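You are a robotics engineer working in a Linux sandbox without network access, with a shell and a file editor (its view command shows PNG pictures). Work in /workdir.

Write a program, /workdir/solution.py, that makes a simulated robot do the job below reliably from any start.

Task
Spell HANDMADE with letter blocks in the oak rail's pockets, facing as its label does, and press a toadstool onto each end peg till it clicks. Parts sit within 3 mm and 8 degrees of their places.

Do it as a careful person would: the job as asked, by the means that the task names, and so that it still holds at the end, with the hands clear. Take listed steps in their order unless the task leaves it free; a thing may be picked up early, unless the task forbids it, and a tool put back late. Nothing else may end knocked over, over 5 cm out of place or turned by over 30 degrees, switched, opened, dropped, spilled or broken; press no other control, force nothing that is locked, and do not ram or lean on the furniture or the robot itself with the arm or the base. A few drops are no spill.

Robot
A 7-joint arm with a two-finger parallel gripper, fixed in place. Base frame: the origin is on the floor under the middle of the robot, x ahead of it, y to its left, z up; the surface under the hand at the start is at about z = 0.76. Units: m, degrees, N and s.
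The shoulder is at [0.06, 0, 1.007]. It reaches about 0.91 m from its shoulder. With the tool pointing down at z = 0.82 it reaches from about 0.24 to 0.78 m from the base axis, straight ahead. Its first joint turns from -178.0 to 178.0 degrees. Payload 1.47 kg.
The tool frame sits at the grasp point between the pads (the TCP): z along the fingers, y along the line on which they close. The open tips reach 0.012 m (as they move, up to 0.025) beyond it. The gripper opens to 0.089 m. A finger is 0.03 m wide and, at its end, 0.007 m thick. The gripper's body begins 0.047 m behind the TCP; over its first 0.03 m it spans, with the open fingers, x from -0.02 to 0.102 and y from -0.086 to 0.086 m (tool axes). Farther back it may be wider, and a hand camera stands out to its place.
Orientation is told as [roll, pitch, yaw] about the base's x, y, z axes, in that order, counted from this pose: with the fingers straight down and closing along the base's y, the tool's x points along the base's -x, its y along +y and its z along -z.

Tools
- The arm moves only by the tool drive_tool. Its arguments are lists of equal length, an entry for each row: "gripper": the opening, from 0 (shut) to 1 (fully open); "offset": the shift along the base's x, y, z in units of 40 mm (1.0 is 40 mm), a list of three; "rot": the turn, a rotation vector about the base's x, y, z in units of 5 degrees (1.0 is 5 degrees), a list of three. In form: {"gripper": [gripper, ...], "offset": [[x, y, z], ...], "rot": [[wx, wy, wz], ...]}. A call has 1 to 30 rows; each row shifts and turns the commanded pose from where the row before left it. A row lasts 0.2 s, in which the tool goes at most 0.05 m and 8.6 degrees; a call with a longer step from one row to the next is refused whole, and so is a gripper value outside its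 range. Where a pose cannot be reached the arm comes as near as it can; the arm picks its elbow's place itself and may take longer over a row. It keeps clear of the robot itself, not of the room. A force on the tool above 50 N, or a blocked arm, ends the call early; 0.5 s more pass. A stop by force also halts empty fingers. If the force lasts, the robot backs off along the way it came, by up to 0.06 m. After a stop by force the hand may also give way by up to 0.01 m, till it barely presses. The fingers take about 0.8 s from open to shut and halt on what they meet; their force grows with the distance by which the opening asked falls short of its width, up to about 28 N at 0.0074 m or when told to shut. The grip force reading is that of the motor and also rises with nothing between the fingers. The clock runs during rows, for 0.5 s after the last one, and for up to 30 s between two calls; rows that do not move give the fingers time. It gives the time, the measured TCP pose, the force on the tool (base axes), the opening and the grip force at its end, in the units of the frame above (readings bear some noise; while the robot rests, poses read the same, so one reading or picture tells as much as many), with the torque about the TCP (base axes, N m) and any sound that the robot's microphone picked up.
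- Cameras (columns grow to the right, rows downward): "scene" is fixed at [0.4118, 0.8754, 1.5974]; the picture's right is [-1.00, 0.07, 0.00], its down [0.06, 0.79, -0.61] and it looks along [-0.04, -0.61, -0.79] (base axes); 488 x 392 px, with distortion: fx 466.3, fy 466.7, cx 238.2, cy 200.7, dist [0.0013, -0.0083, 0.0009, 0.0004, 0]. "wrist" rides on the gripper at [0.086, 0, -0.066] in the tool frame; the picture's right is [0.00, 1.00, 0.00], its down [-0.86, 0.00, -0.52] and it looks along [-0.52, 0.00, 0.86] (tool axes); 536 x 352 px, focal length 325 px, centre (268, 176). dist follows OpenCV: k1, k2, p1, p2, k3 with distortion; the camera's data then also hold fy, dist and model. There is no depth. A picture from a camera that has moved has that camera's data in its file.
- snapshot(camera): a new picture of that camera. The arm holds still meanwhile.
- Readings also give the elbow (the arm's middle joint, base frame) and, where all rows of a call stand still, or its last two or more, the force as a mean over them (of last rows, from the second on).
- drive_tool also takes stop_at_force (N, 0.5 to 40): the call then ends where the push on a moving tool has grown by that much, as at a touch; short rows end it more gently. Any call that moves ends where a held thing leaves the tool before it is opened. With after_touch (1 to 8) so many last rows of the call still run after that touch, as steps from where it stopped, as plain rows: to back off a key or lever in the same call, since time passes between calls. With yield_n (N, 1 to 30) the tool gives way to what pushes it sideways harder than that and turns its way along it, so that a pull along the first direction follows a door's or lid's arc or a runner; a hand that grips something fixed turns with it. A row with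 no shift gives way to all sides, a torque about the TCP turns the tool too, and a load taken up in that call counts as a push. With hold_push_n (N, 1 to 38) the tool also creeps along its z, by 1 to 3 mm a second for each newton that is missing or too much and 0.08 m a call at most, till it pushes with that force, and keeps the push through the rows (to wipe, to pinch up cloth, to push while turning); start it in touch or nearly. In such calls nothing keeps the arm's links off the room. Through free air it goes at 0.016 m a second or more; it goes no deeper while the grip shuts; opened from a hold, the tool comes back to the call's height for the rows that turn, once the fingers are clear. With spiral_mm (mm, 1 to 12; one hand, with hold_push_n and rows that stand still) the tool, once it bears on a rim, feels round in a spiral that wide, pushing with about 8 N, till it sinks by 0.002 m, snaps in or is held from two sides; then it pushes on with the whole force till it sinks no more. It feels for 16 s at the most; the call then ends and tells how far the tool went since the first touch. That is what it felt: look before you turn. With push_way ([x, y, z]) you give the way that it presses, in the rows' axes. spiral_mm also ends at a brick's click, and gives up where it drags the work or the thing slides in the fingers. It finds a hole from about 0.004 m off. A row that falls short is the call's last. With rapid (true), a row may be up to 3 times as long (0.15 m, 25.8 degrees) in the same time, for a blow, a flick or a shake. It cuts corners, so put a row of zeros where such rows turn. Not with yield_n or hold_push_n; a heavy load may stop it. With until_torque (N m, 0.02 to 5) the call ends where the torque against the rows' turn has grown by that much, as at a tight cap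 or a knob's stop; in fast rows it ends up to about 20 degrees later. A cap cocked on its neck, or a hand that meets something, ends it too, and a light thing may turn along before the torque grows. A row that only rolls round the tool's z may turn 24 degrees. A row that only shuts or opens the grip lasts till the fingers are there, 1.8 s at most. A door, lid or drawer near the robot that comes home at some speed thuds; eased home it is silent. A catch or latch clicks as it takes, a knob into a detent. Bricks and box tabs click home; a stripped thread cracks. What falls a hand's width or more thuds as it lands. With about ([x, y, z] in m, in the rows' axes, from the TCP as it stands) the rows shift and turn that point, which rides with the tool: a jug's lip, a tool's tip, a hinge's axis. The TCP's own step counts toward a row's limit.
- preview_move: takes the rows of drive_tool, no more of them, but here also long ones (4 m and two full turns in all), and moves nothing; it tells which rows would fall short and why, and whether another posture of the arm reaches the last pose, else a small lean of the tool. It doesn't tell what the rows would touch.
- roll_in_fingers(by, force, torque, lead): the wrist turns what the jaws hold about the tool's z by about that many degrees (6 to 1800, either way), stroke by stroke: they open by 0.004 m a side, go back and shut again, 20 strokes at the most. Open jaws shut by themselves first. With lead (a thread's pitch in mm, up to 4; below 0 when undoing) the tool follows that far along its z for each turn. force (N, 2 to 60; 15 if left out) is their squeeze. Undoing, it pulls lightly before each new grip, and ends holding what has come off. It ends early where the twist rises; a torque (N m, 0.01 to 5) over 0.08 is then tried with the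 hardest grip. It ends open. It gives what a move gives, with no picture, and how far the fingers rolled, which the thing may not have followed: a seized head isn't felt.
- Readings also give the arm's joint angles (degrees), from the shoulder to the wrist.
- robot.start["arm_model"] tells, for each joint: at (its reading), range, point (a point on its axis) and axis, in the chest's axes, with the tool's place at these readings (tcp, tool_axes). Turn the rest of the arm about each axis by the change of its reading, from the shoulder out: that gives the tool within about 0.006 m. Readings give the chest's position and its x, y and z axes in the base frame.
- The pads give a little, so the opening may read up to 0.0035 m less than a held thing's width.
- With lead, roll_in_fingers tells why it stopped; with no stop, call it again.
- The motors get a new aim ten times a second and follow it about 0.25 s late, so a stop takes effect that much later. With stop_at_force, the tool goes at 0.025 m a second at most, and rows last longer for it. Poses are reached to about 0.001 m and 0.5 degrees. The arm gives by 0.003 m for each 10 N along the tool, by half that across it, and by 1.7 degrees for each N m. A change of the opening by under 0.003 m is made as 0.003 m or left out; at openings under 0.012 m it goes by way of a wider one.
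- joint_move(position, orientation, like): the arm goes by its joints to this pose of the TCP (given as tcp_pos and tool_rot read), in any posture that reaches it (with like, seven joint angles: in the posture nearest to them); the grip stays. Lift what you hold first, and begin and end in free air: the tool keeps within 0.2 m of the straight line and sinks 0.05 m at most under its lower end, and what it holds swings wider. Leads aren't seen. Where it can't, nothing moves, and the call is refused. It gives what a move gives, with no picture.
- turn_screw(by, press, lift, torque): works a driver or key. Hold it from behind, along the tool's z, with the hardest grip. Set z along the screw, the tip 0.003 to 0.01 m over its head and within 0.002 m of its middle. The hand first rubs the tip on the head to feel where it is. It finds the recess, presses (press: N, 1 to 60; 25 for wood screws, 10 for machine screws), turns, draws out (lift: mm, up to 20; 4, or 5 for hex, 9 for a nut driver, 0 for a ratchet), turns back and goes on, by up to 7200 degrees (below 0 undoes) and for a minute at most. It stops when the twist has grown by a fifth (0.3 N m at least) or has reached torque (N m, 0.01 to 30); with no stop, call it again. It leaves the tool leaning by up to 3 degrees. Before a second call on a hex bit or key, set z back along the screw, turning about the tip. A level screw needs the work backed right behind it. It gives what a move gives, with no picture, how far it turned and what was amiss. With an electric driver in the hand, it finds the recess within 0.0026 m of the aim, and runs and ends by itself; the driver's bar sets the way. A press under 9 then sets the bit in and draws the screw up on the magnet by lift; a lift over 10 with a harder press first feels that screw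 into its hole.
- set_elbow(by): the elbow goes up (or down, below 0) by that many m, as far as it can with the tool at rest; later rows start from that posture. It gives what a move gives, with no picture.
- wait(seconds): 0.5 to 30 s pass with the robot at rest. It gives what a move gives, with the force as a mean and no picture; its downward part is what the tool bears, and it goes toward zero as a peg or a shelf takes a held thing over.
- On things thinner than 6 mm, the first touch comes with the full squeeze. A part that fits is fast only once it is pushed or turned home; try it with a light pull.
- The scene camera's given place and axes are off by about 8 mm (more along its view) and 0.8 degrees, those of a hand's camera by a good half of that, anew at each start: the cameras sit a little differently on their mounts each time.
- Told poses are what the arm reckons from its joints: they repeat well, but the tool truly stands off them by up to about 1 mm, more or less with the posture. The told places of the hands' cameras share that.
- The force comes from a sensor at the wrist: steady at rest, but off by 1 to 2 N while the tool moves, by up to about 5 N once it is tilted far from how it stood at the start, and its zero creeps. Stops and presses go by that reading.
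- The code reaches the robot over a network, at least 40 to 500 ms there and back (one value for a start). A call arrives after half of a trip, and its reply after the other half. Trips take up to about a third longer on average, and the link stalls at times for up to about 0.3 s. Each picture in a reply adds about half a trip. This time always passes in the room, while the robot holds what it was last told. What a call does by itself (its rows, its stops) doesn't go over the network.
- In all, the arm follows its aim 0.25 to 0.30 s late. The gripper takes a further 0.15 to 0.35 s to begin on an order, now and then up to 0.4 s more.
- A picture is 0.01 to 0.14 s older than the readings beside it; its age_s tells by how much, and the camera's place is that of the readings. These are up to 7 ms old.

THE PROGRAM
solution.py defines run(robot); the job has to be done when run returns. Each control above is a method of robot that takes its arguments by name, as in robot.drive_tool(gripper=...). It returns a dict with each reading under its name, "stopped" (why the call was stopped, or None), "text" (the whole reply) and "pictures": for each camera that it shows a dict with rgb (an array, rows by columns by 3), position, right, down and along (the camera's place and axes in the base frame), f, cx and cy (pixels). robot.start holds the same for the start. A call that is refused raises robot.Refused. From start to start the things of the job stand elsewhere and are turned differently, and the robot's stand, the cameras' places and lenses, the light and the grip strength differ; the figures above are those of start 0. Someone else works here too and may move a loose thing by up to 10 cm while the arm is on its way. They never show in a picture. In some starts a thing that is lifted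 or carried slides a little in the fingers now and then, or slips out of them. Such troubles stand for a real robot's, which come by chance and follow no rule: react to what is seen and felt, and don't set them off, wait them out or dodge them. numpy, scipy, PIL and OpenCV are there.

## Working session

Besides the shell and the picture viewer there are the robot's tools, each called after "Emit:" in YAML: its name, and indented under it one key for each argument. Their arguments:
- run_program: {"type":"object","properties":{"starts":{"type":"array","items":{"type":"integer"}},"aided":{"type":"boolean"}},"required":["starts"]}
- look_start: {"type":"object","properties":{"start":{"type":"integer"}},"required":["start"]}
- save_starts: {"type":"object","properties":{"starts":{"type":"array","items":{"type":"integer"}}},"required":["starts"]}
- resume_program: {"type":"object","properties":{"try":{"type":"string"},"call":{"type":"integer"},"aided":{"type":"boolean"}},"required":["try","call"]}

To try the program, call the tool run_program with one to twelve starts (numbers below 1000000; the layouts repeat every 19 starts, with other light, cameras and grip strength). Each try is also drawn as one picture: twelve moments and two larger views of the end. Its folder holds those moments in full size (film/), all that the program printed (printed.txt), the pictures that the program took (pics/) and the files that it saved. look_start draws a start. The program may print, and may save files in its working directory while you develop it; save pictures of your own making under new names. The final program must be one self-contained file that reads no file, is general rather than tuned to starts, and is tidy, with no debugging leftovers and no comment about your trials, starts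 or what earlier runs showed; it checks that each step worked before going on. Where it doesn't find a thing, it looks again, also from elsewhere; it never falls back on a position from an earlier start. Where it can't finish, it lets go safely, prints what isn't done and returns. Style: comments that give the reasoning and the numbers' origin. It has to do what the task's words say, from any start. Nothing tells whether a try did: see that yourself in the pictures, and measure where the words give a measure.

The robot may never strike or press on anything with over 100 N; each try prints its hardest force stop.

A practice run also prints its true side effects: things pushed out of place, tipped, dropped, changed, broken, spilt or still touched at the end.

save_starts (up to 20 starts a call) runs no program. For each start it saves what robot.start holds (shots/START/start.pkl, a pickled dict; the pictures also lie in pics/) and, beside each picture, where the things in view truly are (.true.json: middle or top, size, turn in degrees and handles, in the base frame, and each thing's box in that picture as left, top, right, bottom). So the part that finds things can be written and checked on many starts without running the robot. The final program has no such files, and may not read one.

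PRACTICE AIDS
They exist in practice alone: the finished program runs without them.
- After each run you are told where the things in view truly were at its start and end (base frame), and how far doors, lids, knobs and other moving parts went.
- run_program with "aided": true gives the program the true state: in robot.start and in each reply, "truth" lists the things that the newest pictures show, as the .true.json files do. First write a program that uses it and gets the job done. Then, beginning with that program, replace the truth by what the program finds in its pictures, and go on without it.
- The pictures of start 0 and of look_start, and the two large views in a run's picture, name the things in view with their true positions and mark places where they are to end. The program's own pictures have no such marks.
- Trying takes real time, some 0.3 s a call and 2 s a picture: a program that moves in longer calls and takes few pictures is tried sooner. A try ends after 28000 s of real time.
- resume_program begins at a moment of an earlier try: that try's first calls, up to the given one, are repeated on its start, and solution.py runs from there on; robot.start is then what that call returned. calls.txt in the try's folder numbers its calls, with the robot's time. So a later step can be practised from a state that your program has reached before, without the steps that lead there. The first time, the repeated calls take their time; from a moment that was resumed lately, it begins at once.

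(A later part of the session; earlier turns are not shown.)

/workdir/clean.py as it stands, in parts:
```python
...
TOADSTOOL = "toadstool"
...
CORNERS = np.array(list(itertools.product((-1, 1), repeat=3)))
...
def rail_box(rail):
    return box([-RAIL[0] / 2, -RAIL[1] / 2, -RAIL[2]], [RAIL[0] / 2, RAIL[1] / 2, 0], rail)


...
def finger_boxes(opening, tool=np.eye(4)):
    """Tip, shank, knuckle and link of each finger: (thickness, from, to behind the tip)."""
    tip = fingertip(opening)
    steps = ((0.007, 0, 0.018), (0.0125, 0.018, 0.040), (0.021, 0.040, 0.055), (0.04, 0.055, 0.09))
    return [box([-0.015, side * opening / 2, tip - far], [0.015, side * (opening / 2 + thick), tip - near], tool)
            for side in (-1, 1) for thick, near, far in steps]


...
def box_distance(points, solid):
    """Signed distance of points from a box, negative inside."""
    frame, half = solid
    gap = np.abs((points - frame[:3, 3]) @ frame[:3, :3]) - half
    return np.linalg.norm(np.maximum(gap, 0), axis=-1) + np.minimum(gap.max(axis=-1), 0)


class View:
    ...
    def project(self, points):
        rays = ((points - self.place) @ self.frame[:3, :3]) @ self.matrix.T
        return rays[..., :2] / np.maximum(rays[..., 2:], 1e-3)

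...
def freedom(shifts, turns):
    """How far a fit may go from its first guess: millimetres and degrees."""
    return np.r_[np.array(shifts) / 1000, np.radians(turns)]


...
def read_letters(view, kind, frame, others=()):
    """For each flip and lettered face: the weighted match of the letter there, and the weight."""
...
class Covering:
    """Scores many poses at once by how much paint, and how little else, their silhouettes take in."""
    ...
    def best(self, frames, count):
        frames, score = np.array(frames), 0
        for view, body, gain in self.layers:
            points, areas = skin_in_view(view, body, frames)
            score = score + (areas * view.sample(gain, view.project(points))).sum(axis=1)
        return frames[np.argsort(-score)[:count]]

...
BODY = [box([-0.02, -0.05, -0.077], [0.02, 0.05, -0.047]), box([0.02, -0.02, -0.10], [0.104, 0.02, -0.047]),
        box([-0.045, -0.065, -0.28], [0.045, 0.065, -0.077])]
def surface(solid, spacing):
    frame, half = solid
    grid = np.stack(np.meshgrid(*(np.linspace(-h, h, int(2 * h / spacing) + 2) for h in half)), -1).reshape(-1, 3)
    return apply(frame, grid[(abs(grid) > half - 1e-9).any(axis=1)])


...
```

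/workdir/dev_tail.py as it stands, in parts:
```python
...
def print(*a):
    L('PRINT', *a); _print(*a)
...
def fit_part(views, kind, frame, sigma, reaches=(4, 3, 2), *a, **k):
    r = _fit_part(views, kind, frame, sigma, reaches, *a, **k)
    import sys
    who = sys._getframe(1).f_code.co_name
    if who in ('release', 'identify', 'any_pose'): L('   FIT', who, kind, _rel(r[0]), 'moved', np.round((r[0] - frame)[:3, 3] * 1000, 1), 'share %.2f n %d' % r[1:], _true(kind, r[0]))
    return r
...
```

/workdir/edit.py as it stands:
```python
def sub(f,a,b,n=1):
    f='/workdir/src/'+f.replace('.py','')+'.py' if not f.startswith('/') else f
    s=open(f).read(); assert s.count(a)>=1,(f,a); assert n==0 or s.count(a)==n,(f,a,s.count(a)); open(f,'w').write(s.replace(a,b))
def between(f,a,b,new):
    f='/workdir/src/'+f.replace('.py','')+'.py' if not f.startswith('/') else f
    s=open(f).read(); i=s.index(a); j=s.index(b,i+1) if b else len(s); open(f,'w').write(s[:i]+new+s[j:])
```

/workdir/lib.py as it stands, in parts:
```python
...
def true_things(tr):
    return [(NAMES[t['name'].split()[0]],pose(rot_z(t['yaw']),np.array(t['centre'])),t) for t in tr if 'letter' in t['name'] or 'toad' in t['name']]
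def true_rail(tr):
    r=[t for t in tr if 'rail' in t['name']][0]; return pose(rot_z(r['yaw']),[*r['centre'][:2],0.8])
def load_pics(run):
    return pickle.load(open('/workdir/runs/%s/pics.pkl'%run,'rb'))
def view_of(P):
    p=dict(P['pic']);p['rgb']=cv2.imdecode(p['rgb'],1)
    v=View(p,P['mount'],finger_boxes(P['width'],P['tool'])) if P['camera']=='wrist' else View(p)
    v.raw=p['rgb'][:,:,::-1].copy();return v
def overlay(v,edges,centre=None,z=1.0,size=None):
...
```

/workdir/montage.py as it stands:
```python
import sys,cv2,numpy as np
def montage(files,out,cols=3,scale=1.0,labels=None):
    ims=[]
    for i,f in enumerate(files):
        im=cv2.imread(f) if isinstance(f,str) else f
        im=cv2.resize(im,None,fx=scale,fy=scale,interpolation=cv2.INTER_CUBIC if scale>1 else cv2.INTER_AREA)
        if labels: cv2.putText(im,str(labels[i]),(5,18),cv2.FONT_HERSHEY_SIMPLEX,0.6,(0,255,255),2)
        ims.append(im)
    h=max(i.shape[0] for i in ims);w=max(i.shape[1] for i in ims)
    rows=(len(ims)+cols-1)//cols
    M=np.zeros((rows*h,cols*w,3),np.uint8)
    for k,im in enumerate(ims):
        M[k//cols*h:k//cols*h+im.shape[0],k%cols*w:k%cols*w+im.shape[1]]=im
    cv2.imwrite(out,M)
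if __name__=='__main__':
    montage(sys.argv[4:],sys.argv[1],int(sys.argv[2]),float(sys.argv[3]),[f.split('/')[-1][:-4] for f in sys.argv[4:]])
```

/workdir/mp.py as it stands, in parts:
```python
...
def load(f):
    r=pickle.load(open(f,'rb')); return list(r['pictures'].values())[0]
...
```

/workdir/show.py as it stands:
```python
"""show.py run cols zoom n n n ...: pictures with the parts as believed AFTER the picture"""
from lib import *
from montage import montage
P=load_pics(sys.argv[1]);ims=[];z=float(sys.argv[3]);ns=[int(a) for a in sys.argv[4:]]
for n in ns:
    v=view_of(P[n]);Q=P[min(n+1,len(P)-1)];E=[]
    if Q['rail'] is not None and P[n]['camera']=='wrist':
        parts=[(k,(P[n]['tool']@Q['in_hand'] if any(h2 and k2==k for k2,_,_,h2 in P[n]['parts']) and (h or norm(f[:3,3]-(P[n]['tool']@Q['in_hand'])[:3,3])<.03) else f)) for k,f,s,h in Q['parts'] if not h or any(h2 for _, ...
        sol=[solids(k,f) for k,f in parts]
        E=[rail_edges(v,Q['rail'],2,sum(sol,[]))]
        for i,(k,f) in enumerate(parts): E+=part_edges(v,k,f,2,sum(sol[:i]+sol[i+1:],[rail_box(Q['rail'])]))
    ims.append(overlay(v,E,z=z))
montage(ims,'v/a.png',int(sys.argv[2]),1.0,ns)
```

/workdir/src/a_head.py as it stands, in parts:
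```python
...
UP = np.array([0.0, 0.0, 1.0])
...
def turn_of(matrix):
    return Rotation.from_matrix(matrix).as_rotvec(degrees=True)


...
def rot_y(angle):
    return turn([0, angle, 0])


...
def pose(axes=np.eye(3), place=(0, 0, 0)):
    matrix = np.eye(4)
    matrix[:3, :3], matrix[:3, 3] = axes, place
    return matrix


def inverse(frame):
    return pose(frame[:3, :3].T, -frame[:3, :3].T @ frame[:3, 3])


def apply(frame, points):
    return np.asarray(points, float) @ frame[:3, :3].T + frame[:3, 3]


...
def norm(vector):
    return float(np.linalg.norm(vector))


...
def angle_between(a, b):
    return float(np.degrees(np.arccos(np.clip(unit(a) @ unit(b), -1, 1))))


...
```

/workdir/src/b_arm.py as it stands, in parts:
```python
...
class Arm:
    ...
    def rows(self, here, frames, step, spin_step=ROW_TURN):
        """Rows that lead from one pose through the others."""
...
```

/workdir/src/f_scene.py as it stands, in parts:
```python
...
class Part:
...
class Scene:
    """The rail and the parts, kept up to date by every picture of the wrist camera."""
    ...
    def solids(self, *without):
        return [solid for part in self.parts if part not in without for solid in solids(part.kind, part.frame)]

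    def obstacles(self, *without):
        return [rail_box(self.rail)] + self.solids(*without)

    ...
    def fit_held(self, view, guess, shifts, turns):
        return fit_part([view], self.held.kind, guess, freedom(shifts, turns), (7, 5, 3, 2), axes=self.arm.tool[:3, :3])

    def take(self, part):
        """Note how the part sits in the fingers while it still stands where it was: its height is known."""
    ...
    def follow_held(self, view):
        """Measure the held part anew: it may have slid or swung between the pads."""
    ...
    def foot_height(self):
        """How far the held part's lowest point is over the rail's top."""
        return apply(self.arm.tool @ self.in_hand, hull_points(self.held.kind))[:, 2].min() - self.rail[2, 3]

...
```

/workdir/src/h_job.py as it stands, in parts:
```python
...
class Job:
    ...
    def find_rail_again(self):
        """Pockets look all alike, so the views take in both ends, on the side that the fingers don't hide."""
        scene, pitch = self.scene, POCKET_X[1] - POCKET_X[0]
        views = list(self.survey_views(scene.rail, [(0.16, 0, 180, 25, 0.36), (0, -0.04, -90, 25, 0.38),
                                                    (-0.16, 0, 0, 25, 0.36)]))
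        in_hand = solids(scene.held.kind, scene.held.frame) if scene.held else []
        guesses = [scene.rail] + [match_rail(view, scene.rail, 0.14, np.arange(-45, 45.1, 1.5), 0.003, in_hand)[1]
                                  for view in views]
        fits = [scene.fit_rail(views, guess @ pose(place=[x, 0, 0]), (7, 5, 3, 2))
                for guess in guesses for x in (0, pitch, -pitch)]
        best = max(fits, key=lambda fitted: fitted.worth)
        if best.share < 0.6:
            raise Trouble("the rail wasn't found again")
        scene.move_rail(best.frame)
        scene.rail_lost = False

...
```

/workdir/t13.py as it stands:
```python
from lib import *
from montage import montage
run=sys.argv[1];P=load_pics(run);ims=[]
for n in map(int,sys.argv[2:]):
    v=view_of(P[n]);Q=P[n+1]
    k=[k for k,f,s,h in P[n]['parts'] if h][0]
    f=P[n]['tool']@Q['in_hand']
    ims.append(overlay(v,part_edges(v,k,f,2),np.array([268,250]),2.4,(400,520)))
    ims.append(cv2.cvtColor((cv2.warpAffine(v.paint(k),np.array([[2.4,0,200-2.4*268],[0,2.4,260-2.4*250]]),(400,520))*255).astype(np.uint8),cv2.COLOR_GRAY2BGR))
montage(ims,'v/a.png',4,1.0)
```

View /workdir/v/a.png

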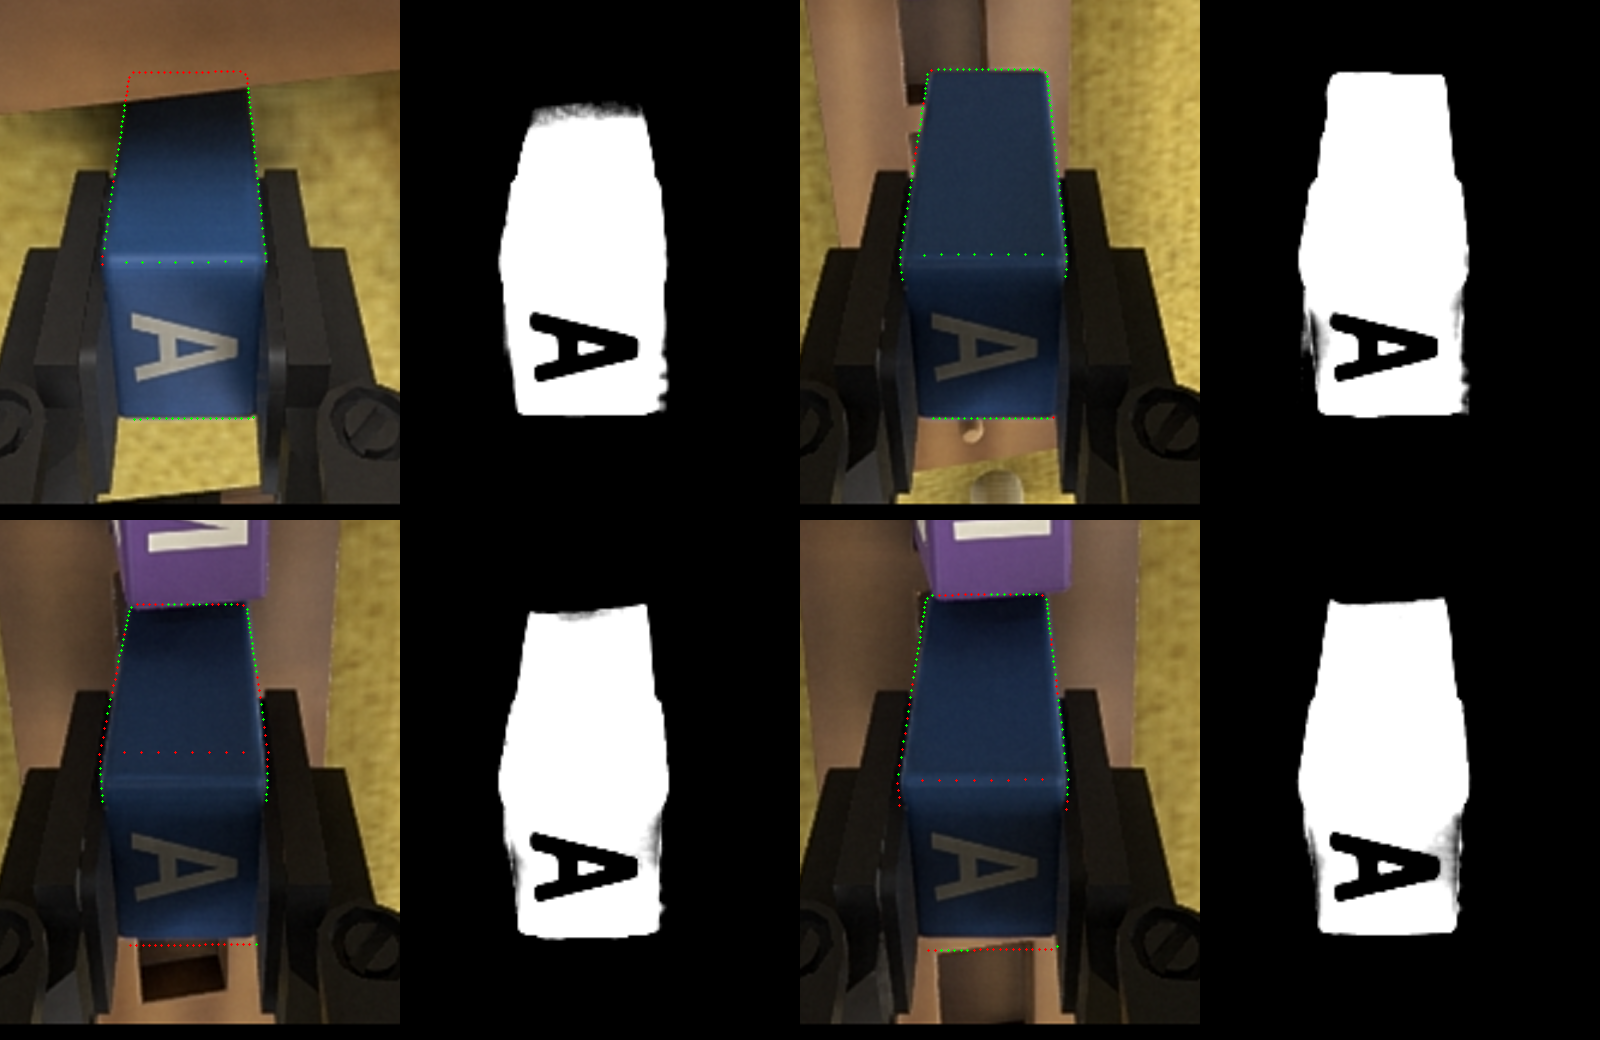

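```bash
cd /workdir && cat > t17.py <<'E'
from lib import *
P=load_pics('014_start44')
p=P[52]; tr=p['truth']; rail=true_rail(tr)
for n,tcp in ((51,[617.2,339.9,812.0]),(53,[616.6,340.4,808.8])):
    tool=pose(P[n]['tool'][:3,:3],np.array(tcp)/1000)
    print('tool in rail',(inverse(P[n]['rail'])@tool)[:3].round(3))
    obs=[('rail',rail_box(P[n]['rail']))]+[(k,s) for k,f,sl,h in P[n+1]['parts'] for s in solids(k,f)]
    boxes=finger_boxes(0.038)+BODY
    for i,b in enumerate(boxes):
        pts=apply(tool,surface(b,0.002))
        d=[(round(box_distance(pts,s).min()*1000,1),k) for k,s in obs]
        print(i,sorted(d)[:2])
E
python3 t17.py; python3 show.py 014_start44 2 1.4 51 52
```

```text
tool in rail [[ 0.91  0.41 -0.08  0.14]
 [ 0.41 -0.91 -0.03  0.07]
 [-0.08 -0.   -1.    0.01]]
0 [(np.float64(7.4), 'E'), (np.float64(45.3), 'rail')]
1 [(np.float64(7.4), 'E'), (np.float64(46.4), 'rail')]
2 [(np.float64(17.9), 'E'), (np.float64(54.8), 'rail')]
3 [(np.float64(32.0), 'E'), (np.float64(64.3), 'rail')]
4 [(np.float64(4.2), 'rail'), (np.float64(8.3), 'E')]
5 [(np.float64(6.7), 'rail'), (np.float64(8.4), 'E')]
6 [(np.float64(18.2), 'E'), (np.float64(21.4), 'D')]
7 [(np.float64(20.8), 'D'), (np.float64(32.2), 'E')]
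8 [(np.float64(27.5), 'D'), (np.float64(47.6), 'E')]
9 [(np.float64(47.6), 'E'), (np.float64(63.1), 'rail')]
10 [(np.float64(53.3), 'D'), (np.float64(63.9), 'A')]
tool in rail [[ 0.91  0.41 -0.08  0.14]
 [ 0.41 -0.91 -0.03  0.07]
 [-0.08 -0.   -1.    0.01]]
0 [(np.float64(7.7), 'E'), (np.float64(45.5), 'rail')]
1 [(np.float64(7.7), 'E'), (np.float64(46.2), 'rail')]
2 [(np.float64(15.3), 'E'), (np.float64(52.9), 'rail')]
3 [(np.float64(29.1), 'E'), (np.float64(61.7), 'rail')]
4 [(np.float64(4.5), 'rail'), (np.float64(8.1), 'E')]
5 [(np.float64(2.7), 'rail'), (np.float64(8.1), 'E')]
6 [(np.float64(15.3), 'E'), (np.float64(20.7), 'D')]
7 [(np.float64(19.3), 'D'), (np.float64(29.1), 'E')]
8 [(np.float64(24.5), 'D'), (np.float64(44.4), 'E')]
9 [(np.float64(44.4), 'E'), (np.float64(59.6), 'rail')]
10 [(np.float64(50.1), 'D'), (np.float64(60.8), 'A')]
```

View /workdir/v/a.png

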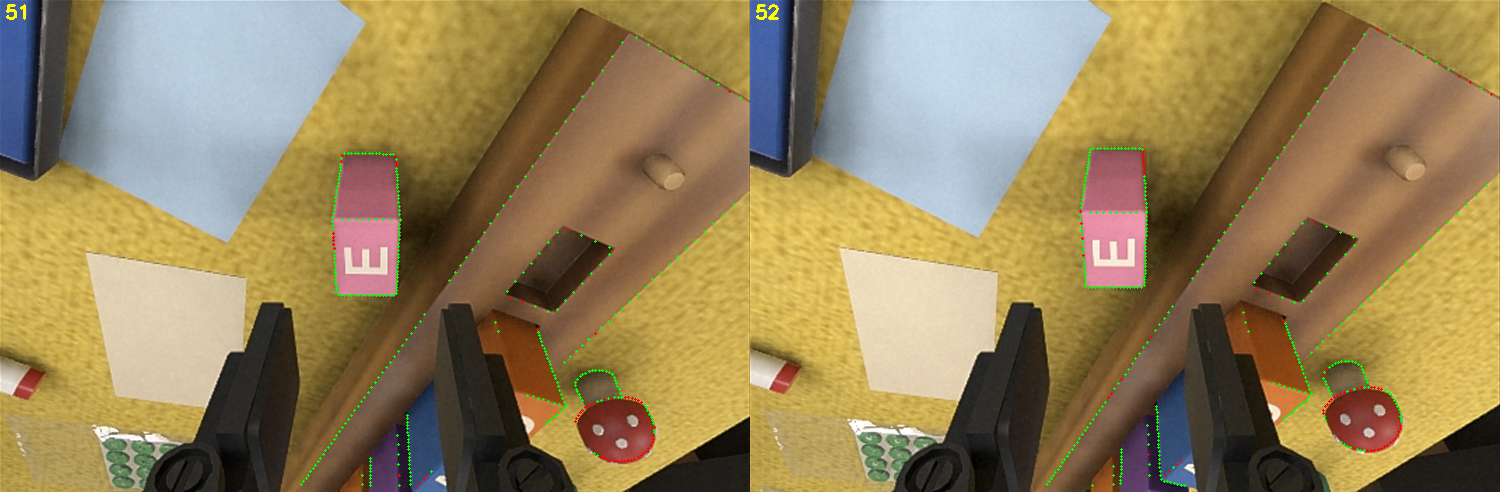

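```bash
cd /workdir && cat > t18.py <<'E'
from lib import *
from montage import montage
ims=[]
for run,n in (('014_start44',51),('014_start44',5)):
    P=load_pics(run);v=view_of(P[n]);z=3.2
    c=np.array([268-P[n]['width']*1500,275]);size=(760,520)
    im=overlay(v,[],c,z,size)
    M=np.array([[z,0,size[0]/2-z*c[0]],[0,z,size[1]/2-z*c[1]]])
    for f,h in v.fingers:
        q=v.project(apply(f,CORNERS*h));q=(np.c_[q,np.ones(8)]@M.T).astype(int)
        for i in range(8):
            for j in range(i):
                if abs(CORNERS[i]-CORNERS[j]).sum()==2: cv2.line(im,tuple(q[i].tolist()),tuple(q[j].tolist()),(0,255,0),1)
    ims.append(cv2.convertScaleAbs(im,alpha=2.0))
montage(ims,'v/a.png',2,1.0)
E
python3 t18.py
```

```text
(no output)
```

View /workdir/v/a.png

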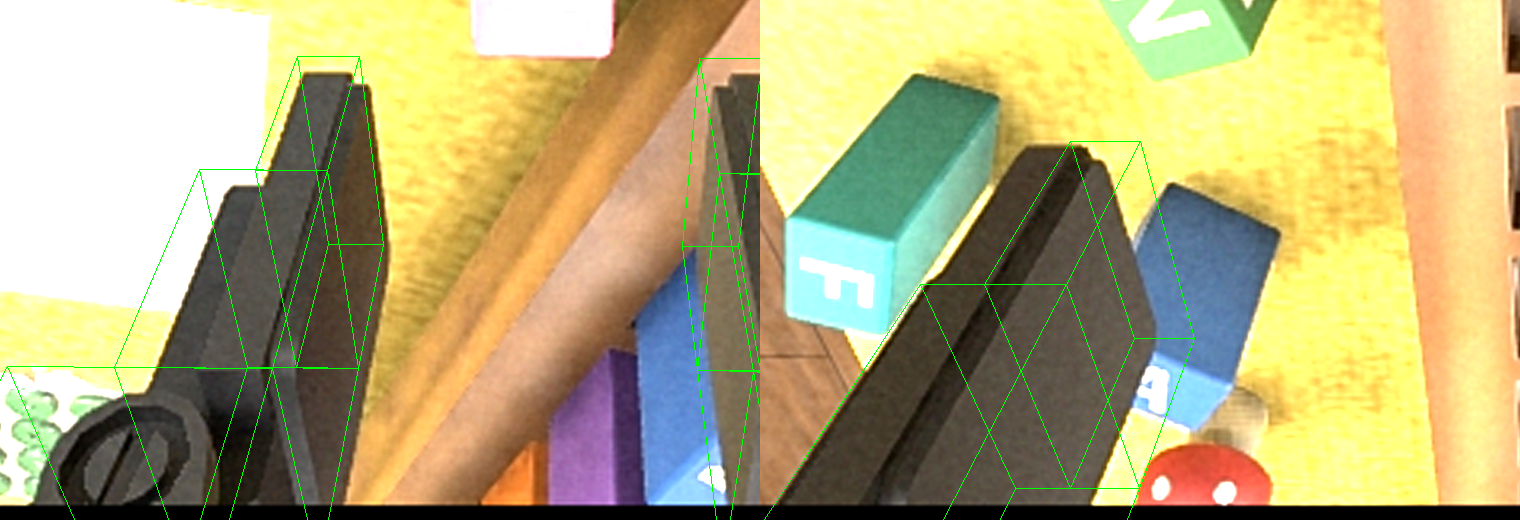

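```bash
cd /workdir && grep -B4 -A6 "out of r" runs/014_start20/log.txt | cut -c1-330; echo; grep -B9 -A22 "FIND_RAIL" runs/014_start25/log.txt | cut -c1-170; awk '/FILL 6/,/FILL 7/' runs/014_start44/log.txt | grep -E "held . slid|PIC"
```

```text
    go t=131.6 n=1  tcp [338.  407.2 808.7] F [-0.1, -0.6, -0.3] w 0.0221 J [ 28 -29 -73]  
  PIC 25 wrist
    held N slid [ 0.1 -2.5 -0.1] [ 0.1 -0.4  0.6] share 0.88 err [-0.3 -2.   0.1] yaw 153/154 tilt 0/0
    go t=133.9 n=8  tcp [337.6 407.4 910.4] F [-0.3, -0.5, -0.6] w 0.0221 J [ 32 -18 -83] held [-116.1  -76.    87.1][   0.5    0.2 -163.4] 
 INSERT
    go t=139.7 n=26  tcp [425.7 432.9 909.7] F [-0.2, -0.2, -0.7] w 0.0221 J [ 6  1 93] held [-66.7   2.9  86.7][-9.4 -6.1 -0.5] 
  PIC 26 wrist
    held N slid [0.6 3.  0.3] [ 0.3 -0.2 -1. ] share 0.95 err [ 0.9 -1.5  0.5] yaw -43/-43 tilt 11/11
    railfit [-0.3  0.3 -0.2][0.  0.  0.3] share 0.99 n 93 worth 88
 FIND_RAIL_AGAIN
    go t=143.7 n=13  tcp [ 642.4  219.9 1051.5] F [0.0, -0.6, -0.5] w 0.0221 J [-3 -4 66] held [241.9  -1.7 229.3][  0.  -15.4   0.6] 
  PIC 27 wrist
    go t=147.0 n=13  tcp [ 501.4  412.1 1067.8] F [-0.2, -0.5, -0.2] w 0.0221 J [17 -6  0] held [  1.   50.2 245.6][ 12.5 -12.3  89.4] 
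  PIC 28 wrist
    go t=150.3 n=13  tcp [ 302.9  541.8 1051.2] F [-0.1, -0.5, -0.7] w 0.0221 J [ 36  -9 -65] held [-241.6    1.2  229. ][ -24.4   -0.7 -177.8] 
  PIC 29 wrist
    railfit [0.1 0.2 0.1][ 0.  0. -0.] share 0.71 n 688 worth 176
    railfit [44.2 -0.  -0.8][ 0.  0. -0.] share 0.58 n 683 worth -238
    railfit [-44.    0.3  -0.2][ 0.  0. -0.] share 0.61 n 680 worth -195
    railfit [ -82.8 -116.7   -0.7][  0.    0.  -43.8] share 0.25 n 635 worth -940
    railfit [ -50.7 -147.3   -0.9][  0.    0.  -43.9] share 0.21 n 614 worth -947
    railfit [-113.4  -88.3   -0.9][  0.    0.  -43.6] share 0.24 n 596 worth -915
    railfit [0.1 0.2 0.1][ 0.  0. -0.] share 0.71 n 688 worth 176
    railfit [44.2 -0.  -0.8][ 0.  0. -0.] share 0.58 n 683 worth -238
    railfit [-44.    0.3  -0.2][ 0.  0. -0.] share 0.61 n 680 worth -195
    railfit [0.1 0.2 0.1][ 0.  0. -0.] share 0.71 n 688 worth 176
    railfit [44.2 -0.  -0.8][ 0.  0. -0.] share 0.57 n 682 worth -242
    railfit [-44.    0.3  -0.2][ 0.  0. -0.] share 0.61 n 680 worth -195
    go t=157.6 n=24  tcp [427.6 436.1 908.6] F [-0.3, -0.3, -0.2] w 0.0221 J [ 3  2 93] held [-66.7   3.3  85.9][-9.3 -6.1 -0.4] 
  PIC 30 wrist
    held N slid [ 0.3  0.1 -0.1] [-0.   0.1 -0. ] share 0.93 err [-0.  -1.8 -0.4] yaw -43/-43 tilt 11/12
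    railfit [-0.1 -0.3 -0.2][ 0.  0. -0.] share 1.00 n 95 worth 95
 PICK D [-259.4 -125.   -15.9][ -0.    0.1 -89.5] lean 0->0 w 0.022 0.038 goal [110.  -0.  13.][0. 0. 0.] 6 cpu 19
  PIC 44 wrist
  PIC 45 wrist
    held D slid [-0.6  0.2 -0.3] [ 0.2  0.2 -0.2] share 0.91 err [-1.5 -1.2  0.1] yaw -133/-133 tilt 0/0
  PIC 46 wrist
    held D slid [ 2.2 -1.3 -0.5] [ 0.  -0.6  0.1] share 0.98 err [-1.6 -0.7  0.6] yaw -44/-44 tilt 11/11
  PIC 47 wrist
    held D slid [-2.6 -0.2  2.1] [ 0.3 -1.6  0.1] share 0.80 err [ 1.  -2.6 -2.2] yaw -43/-43 tilt 10/12
  PIC 48 wrist
    held D slid [-0.7  0.1  1.3] [ 0.3 -2.7  0.5] share 0.84 err [ 0.2 -1.8 -0.7] yaw -45/-43 tilt 10/12
  PIC 49 wrist
    held D slid [-1.6 -0.1  3.1] [-0.   3.1  0.3] share 0.86 err [-0.5 -1.7 -0.5] yaw -43/-42 tilt 13/15
  PIC 50 wrist
```

```bash
cd /workdir && cat > p2.py <<'E'
from edit import *
sub('f_scene','''        return fit_part([view], self.held.kind, guess, freedom(shifts, turns), (7, 5, 3, 2), axes=self.arm.tool[:3, :3])
''','''        return fit_part([view], self.held.kind, guess, freedom(shifts, turns), (7, 5, 3, 2),
                        self.obstacles(self.held), self.arm.tool[:3, :3])
''')
sub('h_job','best.share < 0.6','best.share < 0.45')
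E
cat > t19.py <<'E'
"""replay follow_held on recorded pictures"""
from lib import *
import os
from multiprocessing import Pool
def one(run):
    P=load_pics(run);out=[]
    for n,p in enumerate(P):
        if not any(h for *_,h in p['parts']) or n==0 or not any(h for *_,h in P[n-1]['parts']): continue
        if abs(p['tool'][2,3]-P[n-1]['tool'][2,3])>0.08 and p['tool'][2,3]<0.83: continue
        class A: tool=p['tool']; width=p['width']
        sc=Scene(A); sc.rail=p['rail']; sc.in_hand=p['in_hand']
        for k,f,s,h in p['parts']:
            q=Part(k,f);q.slot=s;sc.parts.append(q)
            if h: sc.held=q; q.frame=p['tool']@p['in_hand']
        v=view_of(p); sc.follow_held(v)
        T=[t for k,f,t in true_things(p['truth']) if k==sc.held.kind]
        if not T: continue
        t=min(T,key=lambda t:norm(t['centre']-sc.held.frame[:3,3]))
        e=(sc.held.frame[:3,3]-t['centre'])*1000
        out.append((run,n,sc.held.kind,norm(e[:2]),e[2],angle_between(sc.held.frame[:3,2],UP)-t['tilt'],getattr(sc,'hold_share',0)))
    return out
runs=[r for r in sorted(os.listdir('runs')) if r.startswith(tuple(sys.argv[1:])) and r not in('011_start25','011_start37')]
with Pool(8) as pool: R=sum(pool.map(one,runs),[])
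a=np.array([r[3:] for r in R]);print(len(R),np.percentile(a,[0,1,50,99,100],axis=0))
for r in R:
    if r[3]>3.2 or abs(r[4])>1.8 or abs(r[5])>1.9 or r[6]<0.7: print(r[:3],np.round(r[3:],2))
E
nproc; time python3 t19.py 010 011 014; python3 p2.py;  python3 t19.py 010 011 014
```

```text
2
547 [[ 0.1  -2.62 -3.41  0.54]
 [ 0.17 -0.99 -1.66  0.68]
 [ 1.49  0.48  0.16  0.94]
 [ 2.74  1.74  1.32  1.  ]
 [ 3.37  7.81  2.34  1.  ]]
('010_start1', 17, 'H') [ 1.48 -0.03  0.4   0.67]
('010_start1', 32, 'D') [1.04 0.82 0.1  0.68]
('010_start5', 52, 'E') [2.91 7.81 1.38 0.54]
('011_start23', 60, 'E') [1.74 6.65 1.55 0.68]
('011_start23', 61, 'E') [ 1.88 -0.38  0.62  0.66]
('011_start29', 22, 'A') [0.78 0.47 0.22 0.7 ]
('011_start30', 16, 'H') [ 3.37 -1.02  2.34  0.82]
('011_start31', 57, 'toadstool') [2.86 2.29 0.5  0.81]
('011_start33', 48, 'D') [1.42 1.9  0.33 1.  ]
('011_start36', 29, 'N') [ 1.13  1.84 -0.37  0.93]
('014_start20', 46, 'A') [ 1.55 -0.18 -2.58  0.81]
('014_start20', 47, 'A') [ 1.78 -2.62 -2.29  0.9 ]
('014_start20', 48, 'A') [ 1.59 -0.19 -3.41  0.81]
('014_start44', 47, 'D') [ 2.83 -2.25 -1.5   0.8 ]
('014_start44', 48, 'D') [ 1.84 -0.67 -2.31  0.84]
('014_start63', 32, 'D') [ 1.27 -0.57 -0.53  0.67]
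('014_start63', 47, 'D') [1.54 0.47 0.33 0.65]
547 [[ 0.1  -1.52 -1.79  0.54]
 [ 0.19 -0.87 -1.37  0.74]
 [ 1.48  0.49  0.16  0.94]
 [ 2.75  1.74  1.31  1.  ]
 [ 3.37  7.81  2.34  1.  ]]
('010_start1', 17, 'H') [ 1.48 -0.03  0.4   0.67]
('010_start1', 32, 'D') [1.04 0.82 0.1  0.68]
('010_start5', 52, 'E') [2.91 7.81 1.38 0.54]
('011_start29', 22, 'A') [0.78 0.47 0.22 0.7 ]
('011_start30', 16, 'H') [ 3.37 -1.02  2.34  0.82]
('011_start31', 57, 'toadstool') [2.86 2.29 0.5  0.81]
('011_start33', 48, 'D') [1.42 1.9  0.33 1.  ]
('011_start36', 29, 'N') [ 1.13  1.84 -0.37  0.93]
('014_start20', 48, 'A') [ 3.    2.07 -1.27  0.94]
real	0m31.231s
user	0m59.510s
sys	0m1.911s
```

```bash
cd /workdir && python3 t13.py 010_start5 51 52 53 && cp v/a.png v/b.png && python3 t13.py 011_start23 60 61 && python3 -c "
import cv2,numpy as np
a,b=cv2.imread('v/b.png'),cv2.imread('v/a.png');a[520:1040,800:]=b[:520,:800];cv2.imwrite('v/a.png',cv2.resize(a,None,fx=0.8,fy=0.8,interpolation=cv2.INTER_AREA))"; cat src/a3_paints.py | head -24
```

```text
# Paints as (hue from, to, softness), (saturation for 0, for 1), (value for 0, for 1). The spans reach
# from the lit top faces to the side faces, which the cloth tints yellow. Paint only proposes a block:
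# its letter has to be read too. F and W aren't in the word, but they stand in the hand's way.
PAINTS = {
    "H": ((-2, 17, 6), (0.45, 0.58), (0.06, 0.12)),
    "A": ((195, 230, 15), (0.15, 0.28), (0.05, 0.10)),
    "N": ((72, 130, 12), (0.2, 0.3), (0.05, 0.10)),
    "D": ((21, 28, 3), (0.56, 0.66), (0.10, 0.18)),
    "M": ((262, 325, 20), (0.18, 0.28), (0.05, 0.10)),
    "E": ((-35, 7, 8), (0.10, 0.2), (0.15, 0.25)),
    "F": ((150, 186, 10), (0.2, 0.32), (0.05, 0.10)),
    "W": ((0, 360, 1), (0.8, 0.7), (0.36, 0.26)),
    TOADSTOOL: ((-4, 14, 6), (0.35, 0.48), (0.08, 0.15)),
    "stem": ((20, 60, 15), (0.56, 0.46), (0.15, 0.25)),
    "wood": ((20, 36, 5), (0.12, 0.25), (0.05, 0.12)),
    "cloth": ((42, 62, 3), (0.40, 0.50), (0.1, 0.2)),
}

# Middle lines of the letters' strokes in mm, as printed 15 mm tall on a block's top.
STROKES = {
    "H": [[(-4.7, -8), (-4.7, 8)], [(4.7, -8), (4.7, 8)], [(-4.7, 0.3), (4.7, 0.3)]],
    "A": [[(-5.9, -8), (-0.3, 7.5), (0.3, 7.5), (5.9, -8)], [(-3.5, -2.7), (3.5, -2.7)]],
    "N": [[(-4.8, -8), (-4.8, 7.5), (-4.2, 7.5), (4.2, -7.5), (4.8, -7.5), (4.8, 8)]],
    "D": [[(-4.6, -6.3), (-4.6, 6.3), (0.5, 6.3), (3.8, 4.8), (5.4, 1.5), (5.4, -1.5), (3.8, -4.8), (0.5, -6.3),
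```

View /workdir/v/a.png

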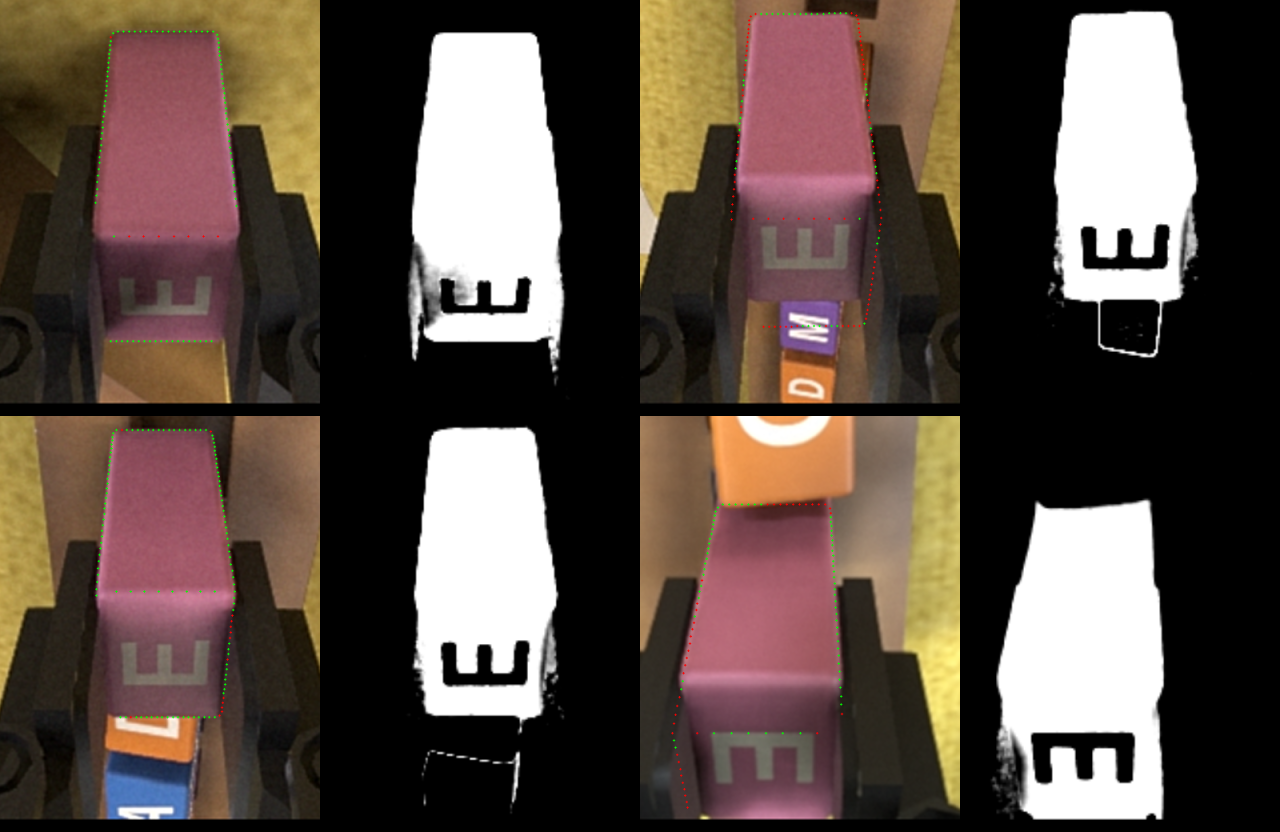

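```bash
cd /workdir && cat > p3.py <<'E'
from edit import *
between('f_scene','    def follow_held(','    def foot_height(','''    def follow_held(self, view):
        """Measure the held part anew: it may have slid or swung between the pads."""
        part, tool, covering = self.held, self.arm.tool, Covering([view], self.held.kind)
        axes, place = self.in_hand[:3, :3], self.in_hand[:3, 3]
        # The distance along the fingers is what a picture tells least well, so each one gets its own guess.
        guesses = [covering.best([tool @ pose(rot_y(swing) @ axes, place + [x, 0, z])
                                  for x in np.arange(-0.012, 0.0121, 0.003) for swing in range(-24, 25, 8)], 1)[0]
                   for z in np.arange(-0.009, 0.0241, 0.003)]
        fits = [self.fit_held(view, part.frame, (2, 1.5, 0.3), (0.1, 0.3, 0.1))]
        fits += [self.fit_held(view, guess, (2, 1.5, 2), (0.2, 2, 0.3)) for guess in [part.frame] + guesses]

        def merit(fitted):
            """Agreeing edges and letters, less about a tenth for each 6 degrees or 6 mm along the fingers."""
            frame, share, count = fitted
            change = inverse(tool) @ frame
            swing, slide = norm(turn_of(change[:3, :3] @ axes.T)), abs(change[2, 3] - place[2])
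            letters = 0 if part.kind == TOADSTOOL else read_letters(view, part.kind, frame)[..., 0].max()
            return share * count * (1 + letters) / (1 + swing / 60 + min(slide, 0.006) / 0.06)

        part.frame, self.hold_share, _ = max(fits, key=merit)
        self.in_hand = inverse(tool) @ part.frame

''')
E
python3 p3.py; sed -n 24,60p src/a3_paints.py; sed -i 's/Pool(8)/Pool(2)/' t19.py; time python3 t19.py 010 011 014
```

```text
    "D": [[(-4.6, -6.3), (-4.6, 6.3), (0.5, 6.3), (3.8, 4.8), (5.4, 1.5), (5.4, -1.5), (3.8, -4.8), (0.5, -6.3),
           (-4.6, -6.3)]],
    "M": [[(-6.2, -8), (-6.2, 7.5), (-4.8, 7.5), (0, -7), (4.8, 7.5), (6.2, 7.5), (6.2, -8)]],
    "E": [[(4.6, 6.3), (-4.2, 6.3), (-4.2, -6.3), (4.8, -6.3)], [(-4.2, 0.2), (4.0, 0.2)]],
    "F": [[(4.2, 6.3), (-3.9, 6.3), (-3.9, -8)], [(-3.9, -0.3), (3.8, -0.3)]],
    "W": [[(-8.6, 8), (-4.4, -7.5), (0, 7.2), (4.4, -7.5), (8.6, 8)]],
}
GLYPH_CELL, GLYPH_HALF = 0.00075, 12      # a letter's drawing has 25 x 25 cells


def draw_glyph(strokes):
    fine = 8 * 0.001 / GLYPH_CELL          # pixels per mm: drawn eight times finer, then shrunk
    side = (2 * GLYPH_HALF + 1) * 8
    canvas = np.zeros((side, side), np.uint8)
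    lines = [np.round(np.array(line) * fine + side / 2).astype(np.int32) for line in strokes]
    cv2.polylines(canvas, lines, False, 255, int(2.8 * fine))
    canvas[abs(np.arange(side) - side / 2) > 7.5 * fine] = 0
    small = cv2.resize(canvas.astype(np.float32) / 255, None, fx=1 / 8, fy=1 / 8, interpolation=cv2.INTER_AREA)
    return cv2.GaussianBlur(small, (0, 0), 1.0)


GLYPHS = {letter: draw_glyph(strokes) for letter, strokes in STROKES.items()}
# The lettered faces as (plane, size of the letter against the one on top).
FACES = ((pose(place=[0, 0, BLOCK[2] / 2]), 1.0), (pose(rot_x(90), [0, -BLOCK[1] / 2, 0.0045]), 1.57))
# A block's outline is the same after each of these turns; only its letters tell them apart.
FLIPS = [pose(axes) for axes in (np.eye(3), rot_z(180), rot_x(180), rot_y(180))]


547 [[ 0.1  -1.56 -1.79  0.66]
 [ 0.17 -0.97 -1.27  0.74]
 [ 1.49  0.48  0.16  0.94]
 [ 2.75  1.74  1.38  1.  ]
 [ 4.25  2.11  3.24  1.  ]]
('010_start1', 17, 'H') [ 1.48 -0.03  0.4   0.67]
('010_start1', 32, 'D') [1.04 0.82 0.1  0.68]
('011_start30', 16, 'H') [ 3.37 -1.02  2.34  0.82]
('011_start33', 47, 'D') [0.99 2.11 0.8  0.92]
('011_start33', 48, 'D') [1.42 1.9  0.33 1.  ]
('011_start36', 29, 'N') [ 1.08  2.   -0.39  0.92]
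('011_start36', 66, 'toadstool') [1.79 1.92 3.24 0.66]
('014_start19', 27, 'N') [ 3.42 -1.56  1.48  0.93]
('014_start20', 48, 'A') [ 3.    2.07 -1.27  0.94]
('014_start25', 36, 'D') [ 4.25 -1.2   0.99  0.94]
real	1m6.545s
user	2m4.619s
sys	0m0.591s
```

```bash
cd /workdir && cat > t20.py <<'E'
"""dump candidates of follow_held"""
from lib import *
import os
from multiprocessing import Pool
def one(run):
    P=load_pics(run);out=[]
    for n,p in enumerate(P):
        if not any(h for *_,h in p['parts']) or n==0 or not any(h for *_,h in P[n-1]['parts']): continue
        if abs(p['tool'][2,3]-P[n-1]['tool'][2,3])>0.08 and p['tool'][2,3]<0.83: continue
        class A: tool=p['tool']; width=p['width']
        sc=Scene(A); sc.rail=p['rail']; sc.in_hand=ih=p['in_hand']
        for k,f,s,h in p['parts']:
            q=Part(k,f);q.slot=s;sc.parts.append(q)
            if h: sc.held=q; q.frame=p['tool']@p['in_hand']
        C=[];fh=sc.fit_held
        def rec(*a): r=fh(*a);C.append(r);return r
        sc.fit_held=rec
        v=view_of(p); sc.follow_held(v)
        T=[t for k,f,t in true_things(p['truth']) if k==sc.held.kind]
        if not T: continue
        t=min(T,key=lambda t:norm(t['centre']-sc.held.frame[:3,3]));rows=[]
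        for f,share,count in C:
            ch=inverse(p['tool'])@f;e=(f[:3,3]-t['centre'])@p['tool'][:3,:3]*1000
            rows.append([share,count,0 if sc.held.kind==TOADSTOOL else read_letters(v,sc.held.kind,f)[...,0].max(),norm(turn_of(ch[:3,:3]@ih[:3,:3].T)),abs(ch[2,3]-ih[2,3])*1000,*e,angle_between(f[:3,2],UP)-t['tilt']])
        out.append((run,n,sc.held.kind,np.array(rows)))
    return out
runs=[r for r in sorted(os.listdir('runs')) if r.startswith(tuple(sys.argv[1:])) and r not in('011_start25','011_start37')]
with Pool(2) as pool: R=sum(pool.map(one,runs),[])
pickle.dump(R,open('held_cands.pkl','wb'))
E
python3 t20.py 010 011 014; cat > t21.py <<'E'
import pickle,numpy as np
np.set_printoptions(suppress=True,precision=2,linewidth=200)
R=pickle.load(open('held_cands.pkl','rb'))
def ev(name,f):
    E=np.array([a[np.argmax(f(*a[:,:5].T))][5:] for _,_,_,a in R]);E=E-np.median(E,axis=0)
    print('%-28s'%name,'rms',np.sqrt((E**2).mean(0)),'max',abs(E).max(0),'n>2',(abs(E)>2).sum(0),'n>3',(abs(E)>3).sum(0))
for L in (0,0.5,1):
  for sat,pen in ((6,.1),(3,.1),(1.5,.1),(3,.2),(1.5,.2),(6,.3),(1.5,.3)):
    ev('L%.1f sat%.1f pen%.1f'%(L,sat,pen),lambda s,c,l,sw,sl:s*c*(1+L*l)/(1+sw/60+np.minimum(sl,sat)/sat*pen))
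E
python3 t21.py
```

```text
L0.0 sat6.0 pen0.1           rms [1.08 1.15 0.6  0.55] max [3.77 2.5  2.22 3.08] n>2 [26 16  1  2] n>3 [2 0 0 1]
L0.0 sat3.0 pen0.1           rms [1.08 1.15 0.58 0.55] max [3.76 2.48 2.21 3.08] n>2 [26 16  1  2] n>3 [2 0 0 1]
L0.0 sat1.5 pen0.1           rms [1.06 1.15 0.58 0.55] max [3.73 2.47 2.2  3.08] n>2 [25 17  1  1] n>3 [2 0 0 1]
L0.0 sat3.0 pen0.2           rms [1.07 1.15 0.58 0.55] max [3.76 2.47 2.21 3.07] n>2 [24 17  1  1] n>3 [2 0 0 1]
L0.0 sat1.5 pen0.2           rms [1.07 1.14 0.57 0.55] max [3.72 2.47 2.17 3.07] n>2 [28 17  1  1] n>3 [2 0 0 1]
L0.0 sat6.0 pen0.3           rms [1.08 1.15 0.58 0.56] max [3.76 2.48 2.21 3.07] n>2 [26 16  1  2] n>3 [2 0 0 1]
L0.0 sat1.5 pen0.3           rms [1.05 1.14 0.55 0.54] max [2.97 2.47 1.64 3.07] n>2 [30 17  0  1] n>3 [0 0 0 1]
L0.5 sat6.0 pen0.1           rms [1.07 1.15 0.59 0.55] max [3.77 2.5  2.22 3.08] n>2 [26 16  1  2] n>3 [2 0 0 1]
L0.5 sat3.0 pen0.1           rms [1.07 1.15 0.59 0.55] max [3.76 2.48 2.21 3.08] n>2 [26 16  1  2] n>3 [2 0 0 1]
L0.5 sat1.5 pen0.1           rms [1.06 1.15 0.58 0.55] max [3.72 2.48 2.2  3.08] n>2 [26 16  1  1] n>3 [2 0 0 1]
L0.5 sat3.0 pen0.2           rms [1.06 1.14 0.58 0.54] max [3.76 2.48 2.21 3.07] n>2 [24 16  1  1] n>3 [2 0 0 1]
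L0.5 sat1.5 pen0.2           rms [1.06 1.14 0.57 0.55] max [3.72 2.47 2.17 3.07] n>2 [28 17  1  1] n>3 [2 0 0 1]
L0.5 sat6.0 pen0.3           rms [1.07 1.14 0.58 0.55] max [3.76 2.48 2.21 3.07] n>2 [26 16  1  2] n>3 [2 0 0 1]
L0.5 sat1.5 pen0.3           rms [1.05 1.14 0.56 0.54] max [2.98 2.47 1.64 3.07] n>2 [29 17  0  1] n>3 [0 0 0 1]
L1.0 sat6.0 pen0.1           rms [1.07 1.15 0.59 0.55] max [3.77 2.5  2.22 3.08] n>2 [26 16  1  2] n>3 [2 0 0 1]
L1.0 sat3.0 pen0.1           rms [1.07 1.15 0.59 0.55] max [3.76 2.48 2.21 3.08] n>2 [26 16  1  2] n>3 [2 0 0 1]
L1.0 sat1.5 pen0.1           rms [1.06 1.15 0.58 0.55] max [3.73 2.48 2.2  3.08] n>2 [25 16  1  1] n>3 [2 0 0 1]
L1.0 sat3.0 pen0.2           rms [1.06 1.14 0.58 0.54] max [3.76 2.48 2.21 3.08] n>2 [24 16  1  1] n>3 [2 0 0 1]
L1.0 sat1.5 pen0.2           rms [1.06 1.14 0.57 0.54] max [3.71 2.47 2.16 3.07] n>2 [29 17  1  1] n>3 [2 0 0 1]
L1.0 sat6.0 pen0.3           rms [1.07 1.14 0.58 0.55] max [3.73 2.48 2.21 3.07] n>2 [28 16  1  2] n>3 [2 0 0 1]
L1.0 sat1.5 pen0.3           rms [1.05 1.14 0.56 0.54] max [2.97 2.47 1.65 3.07] n>2 [30 17  0  1] n>3 [0 0 0 1]
```

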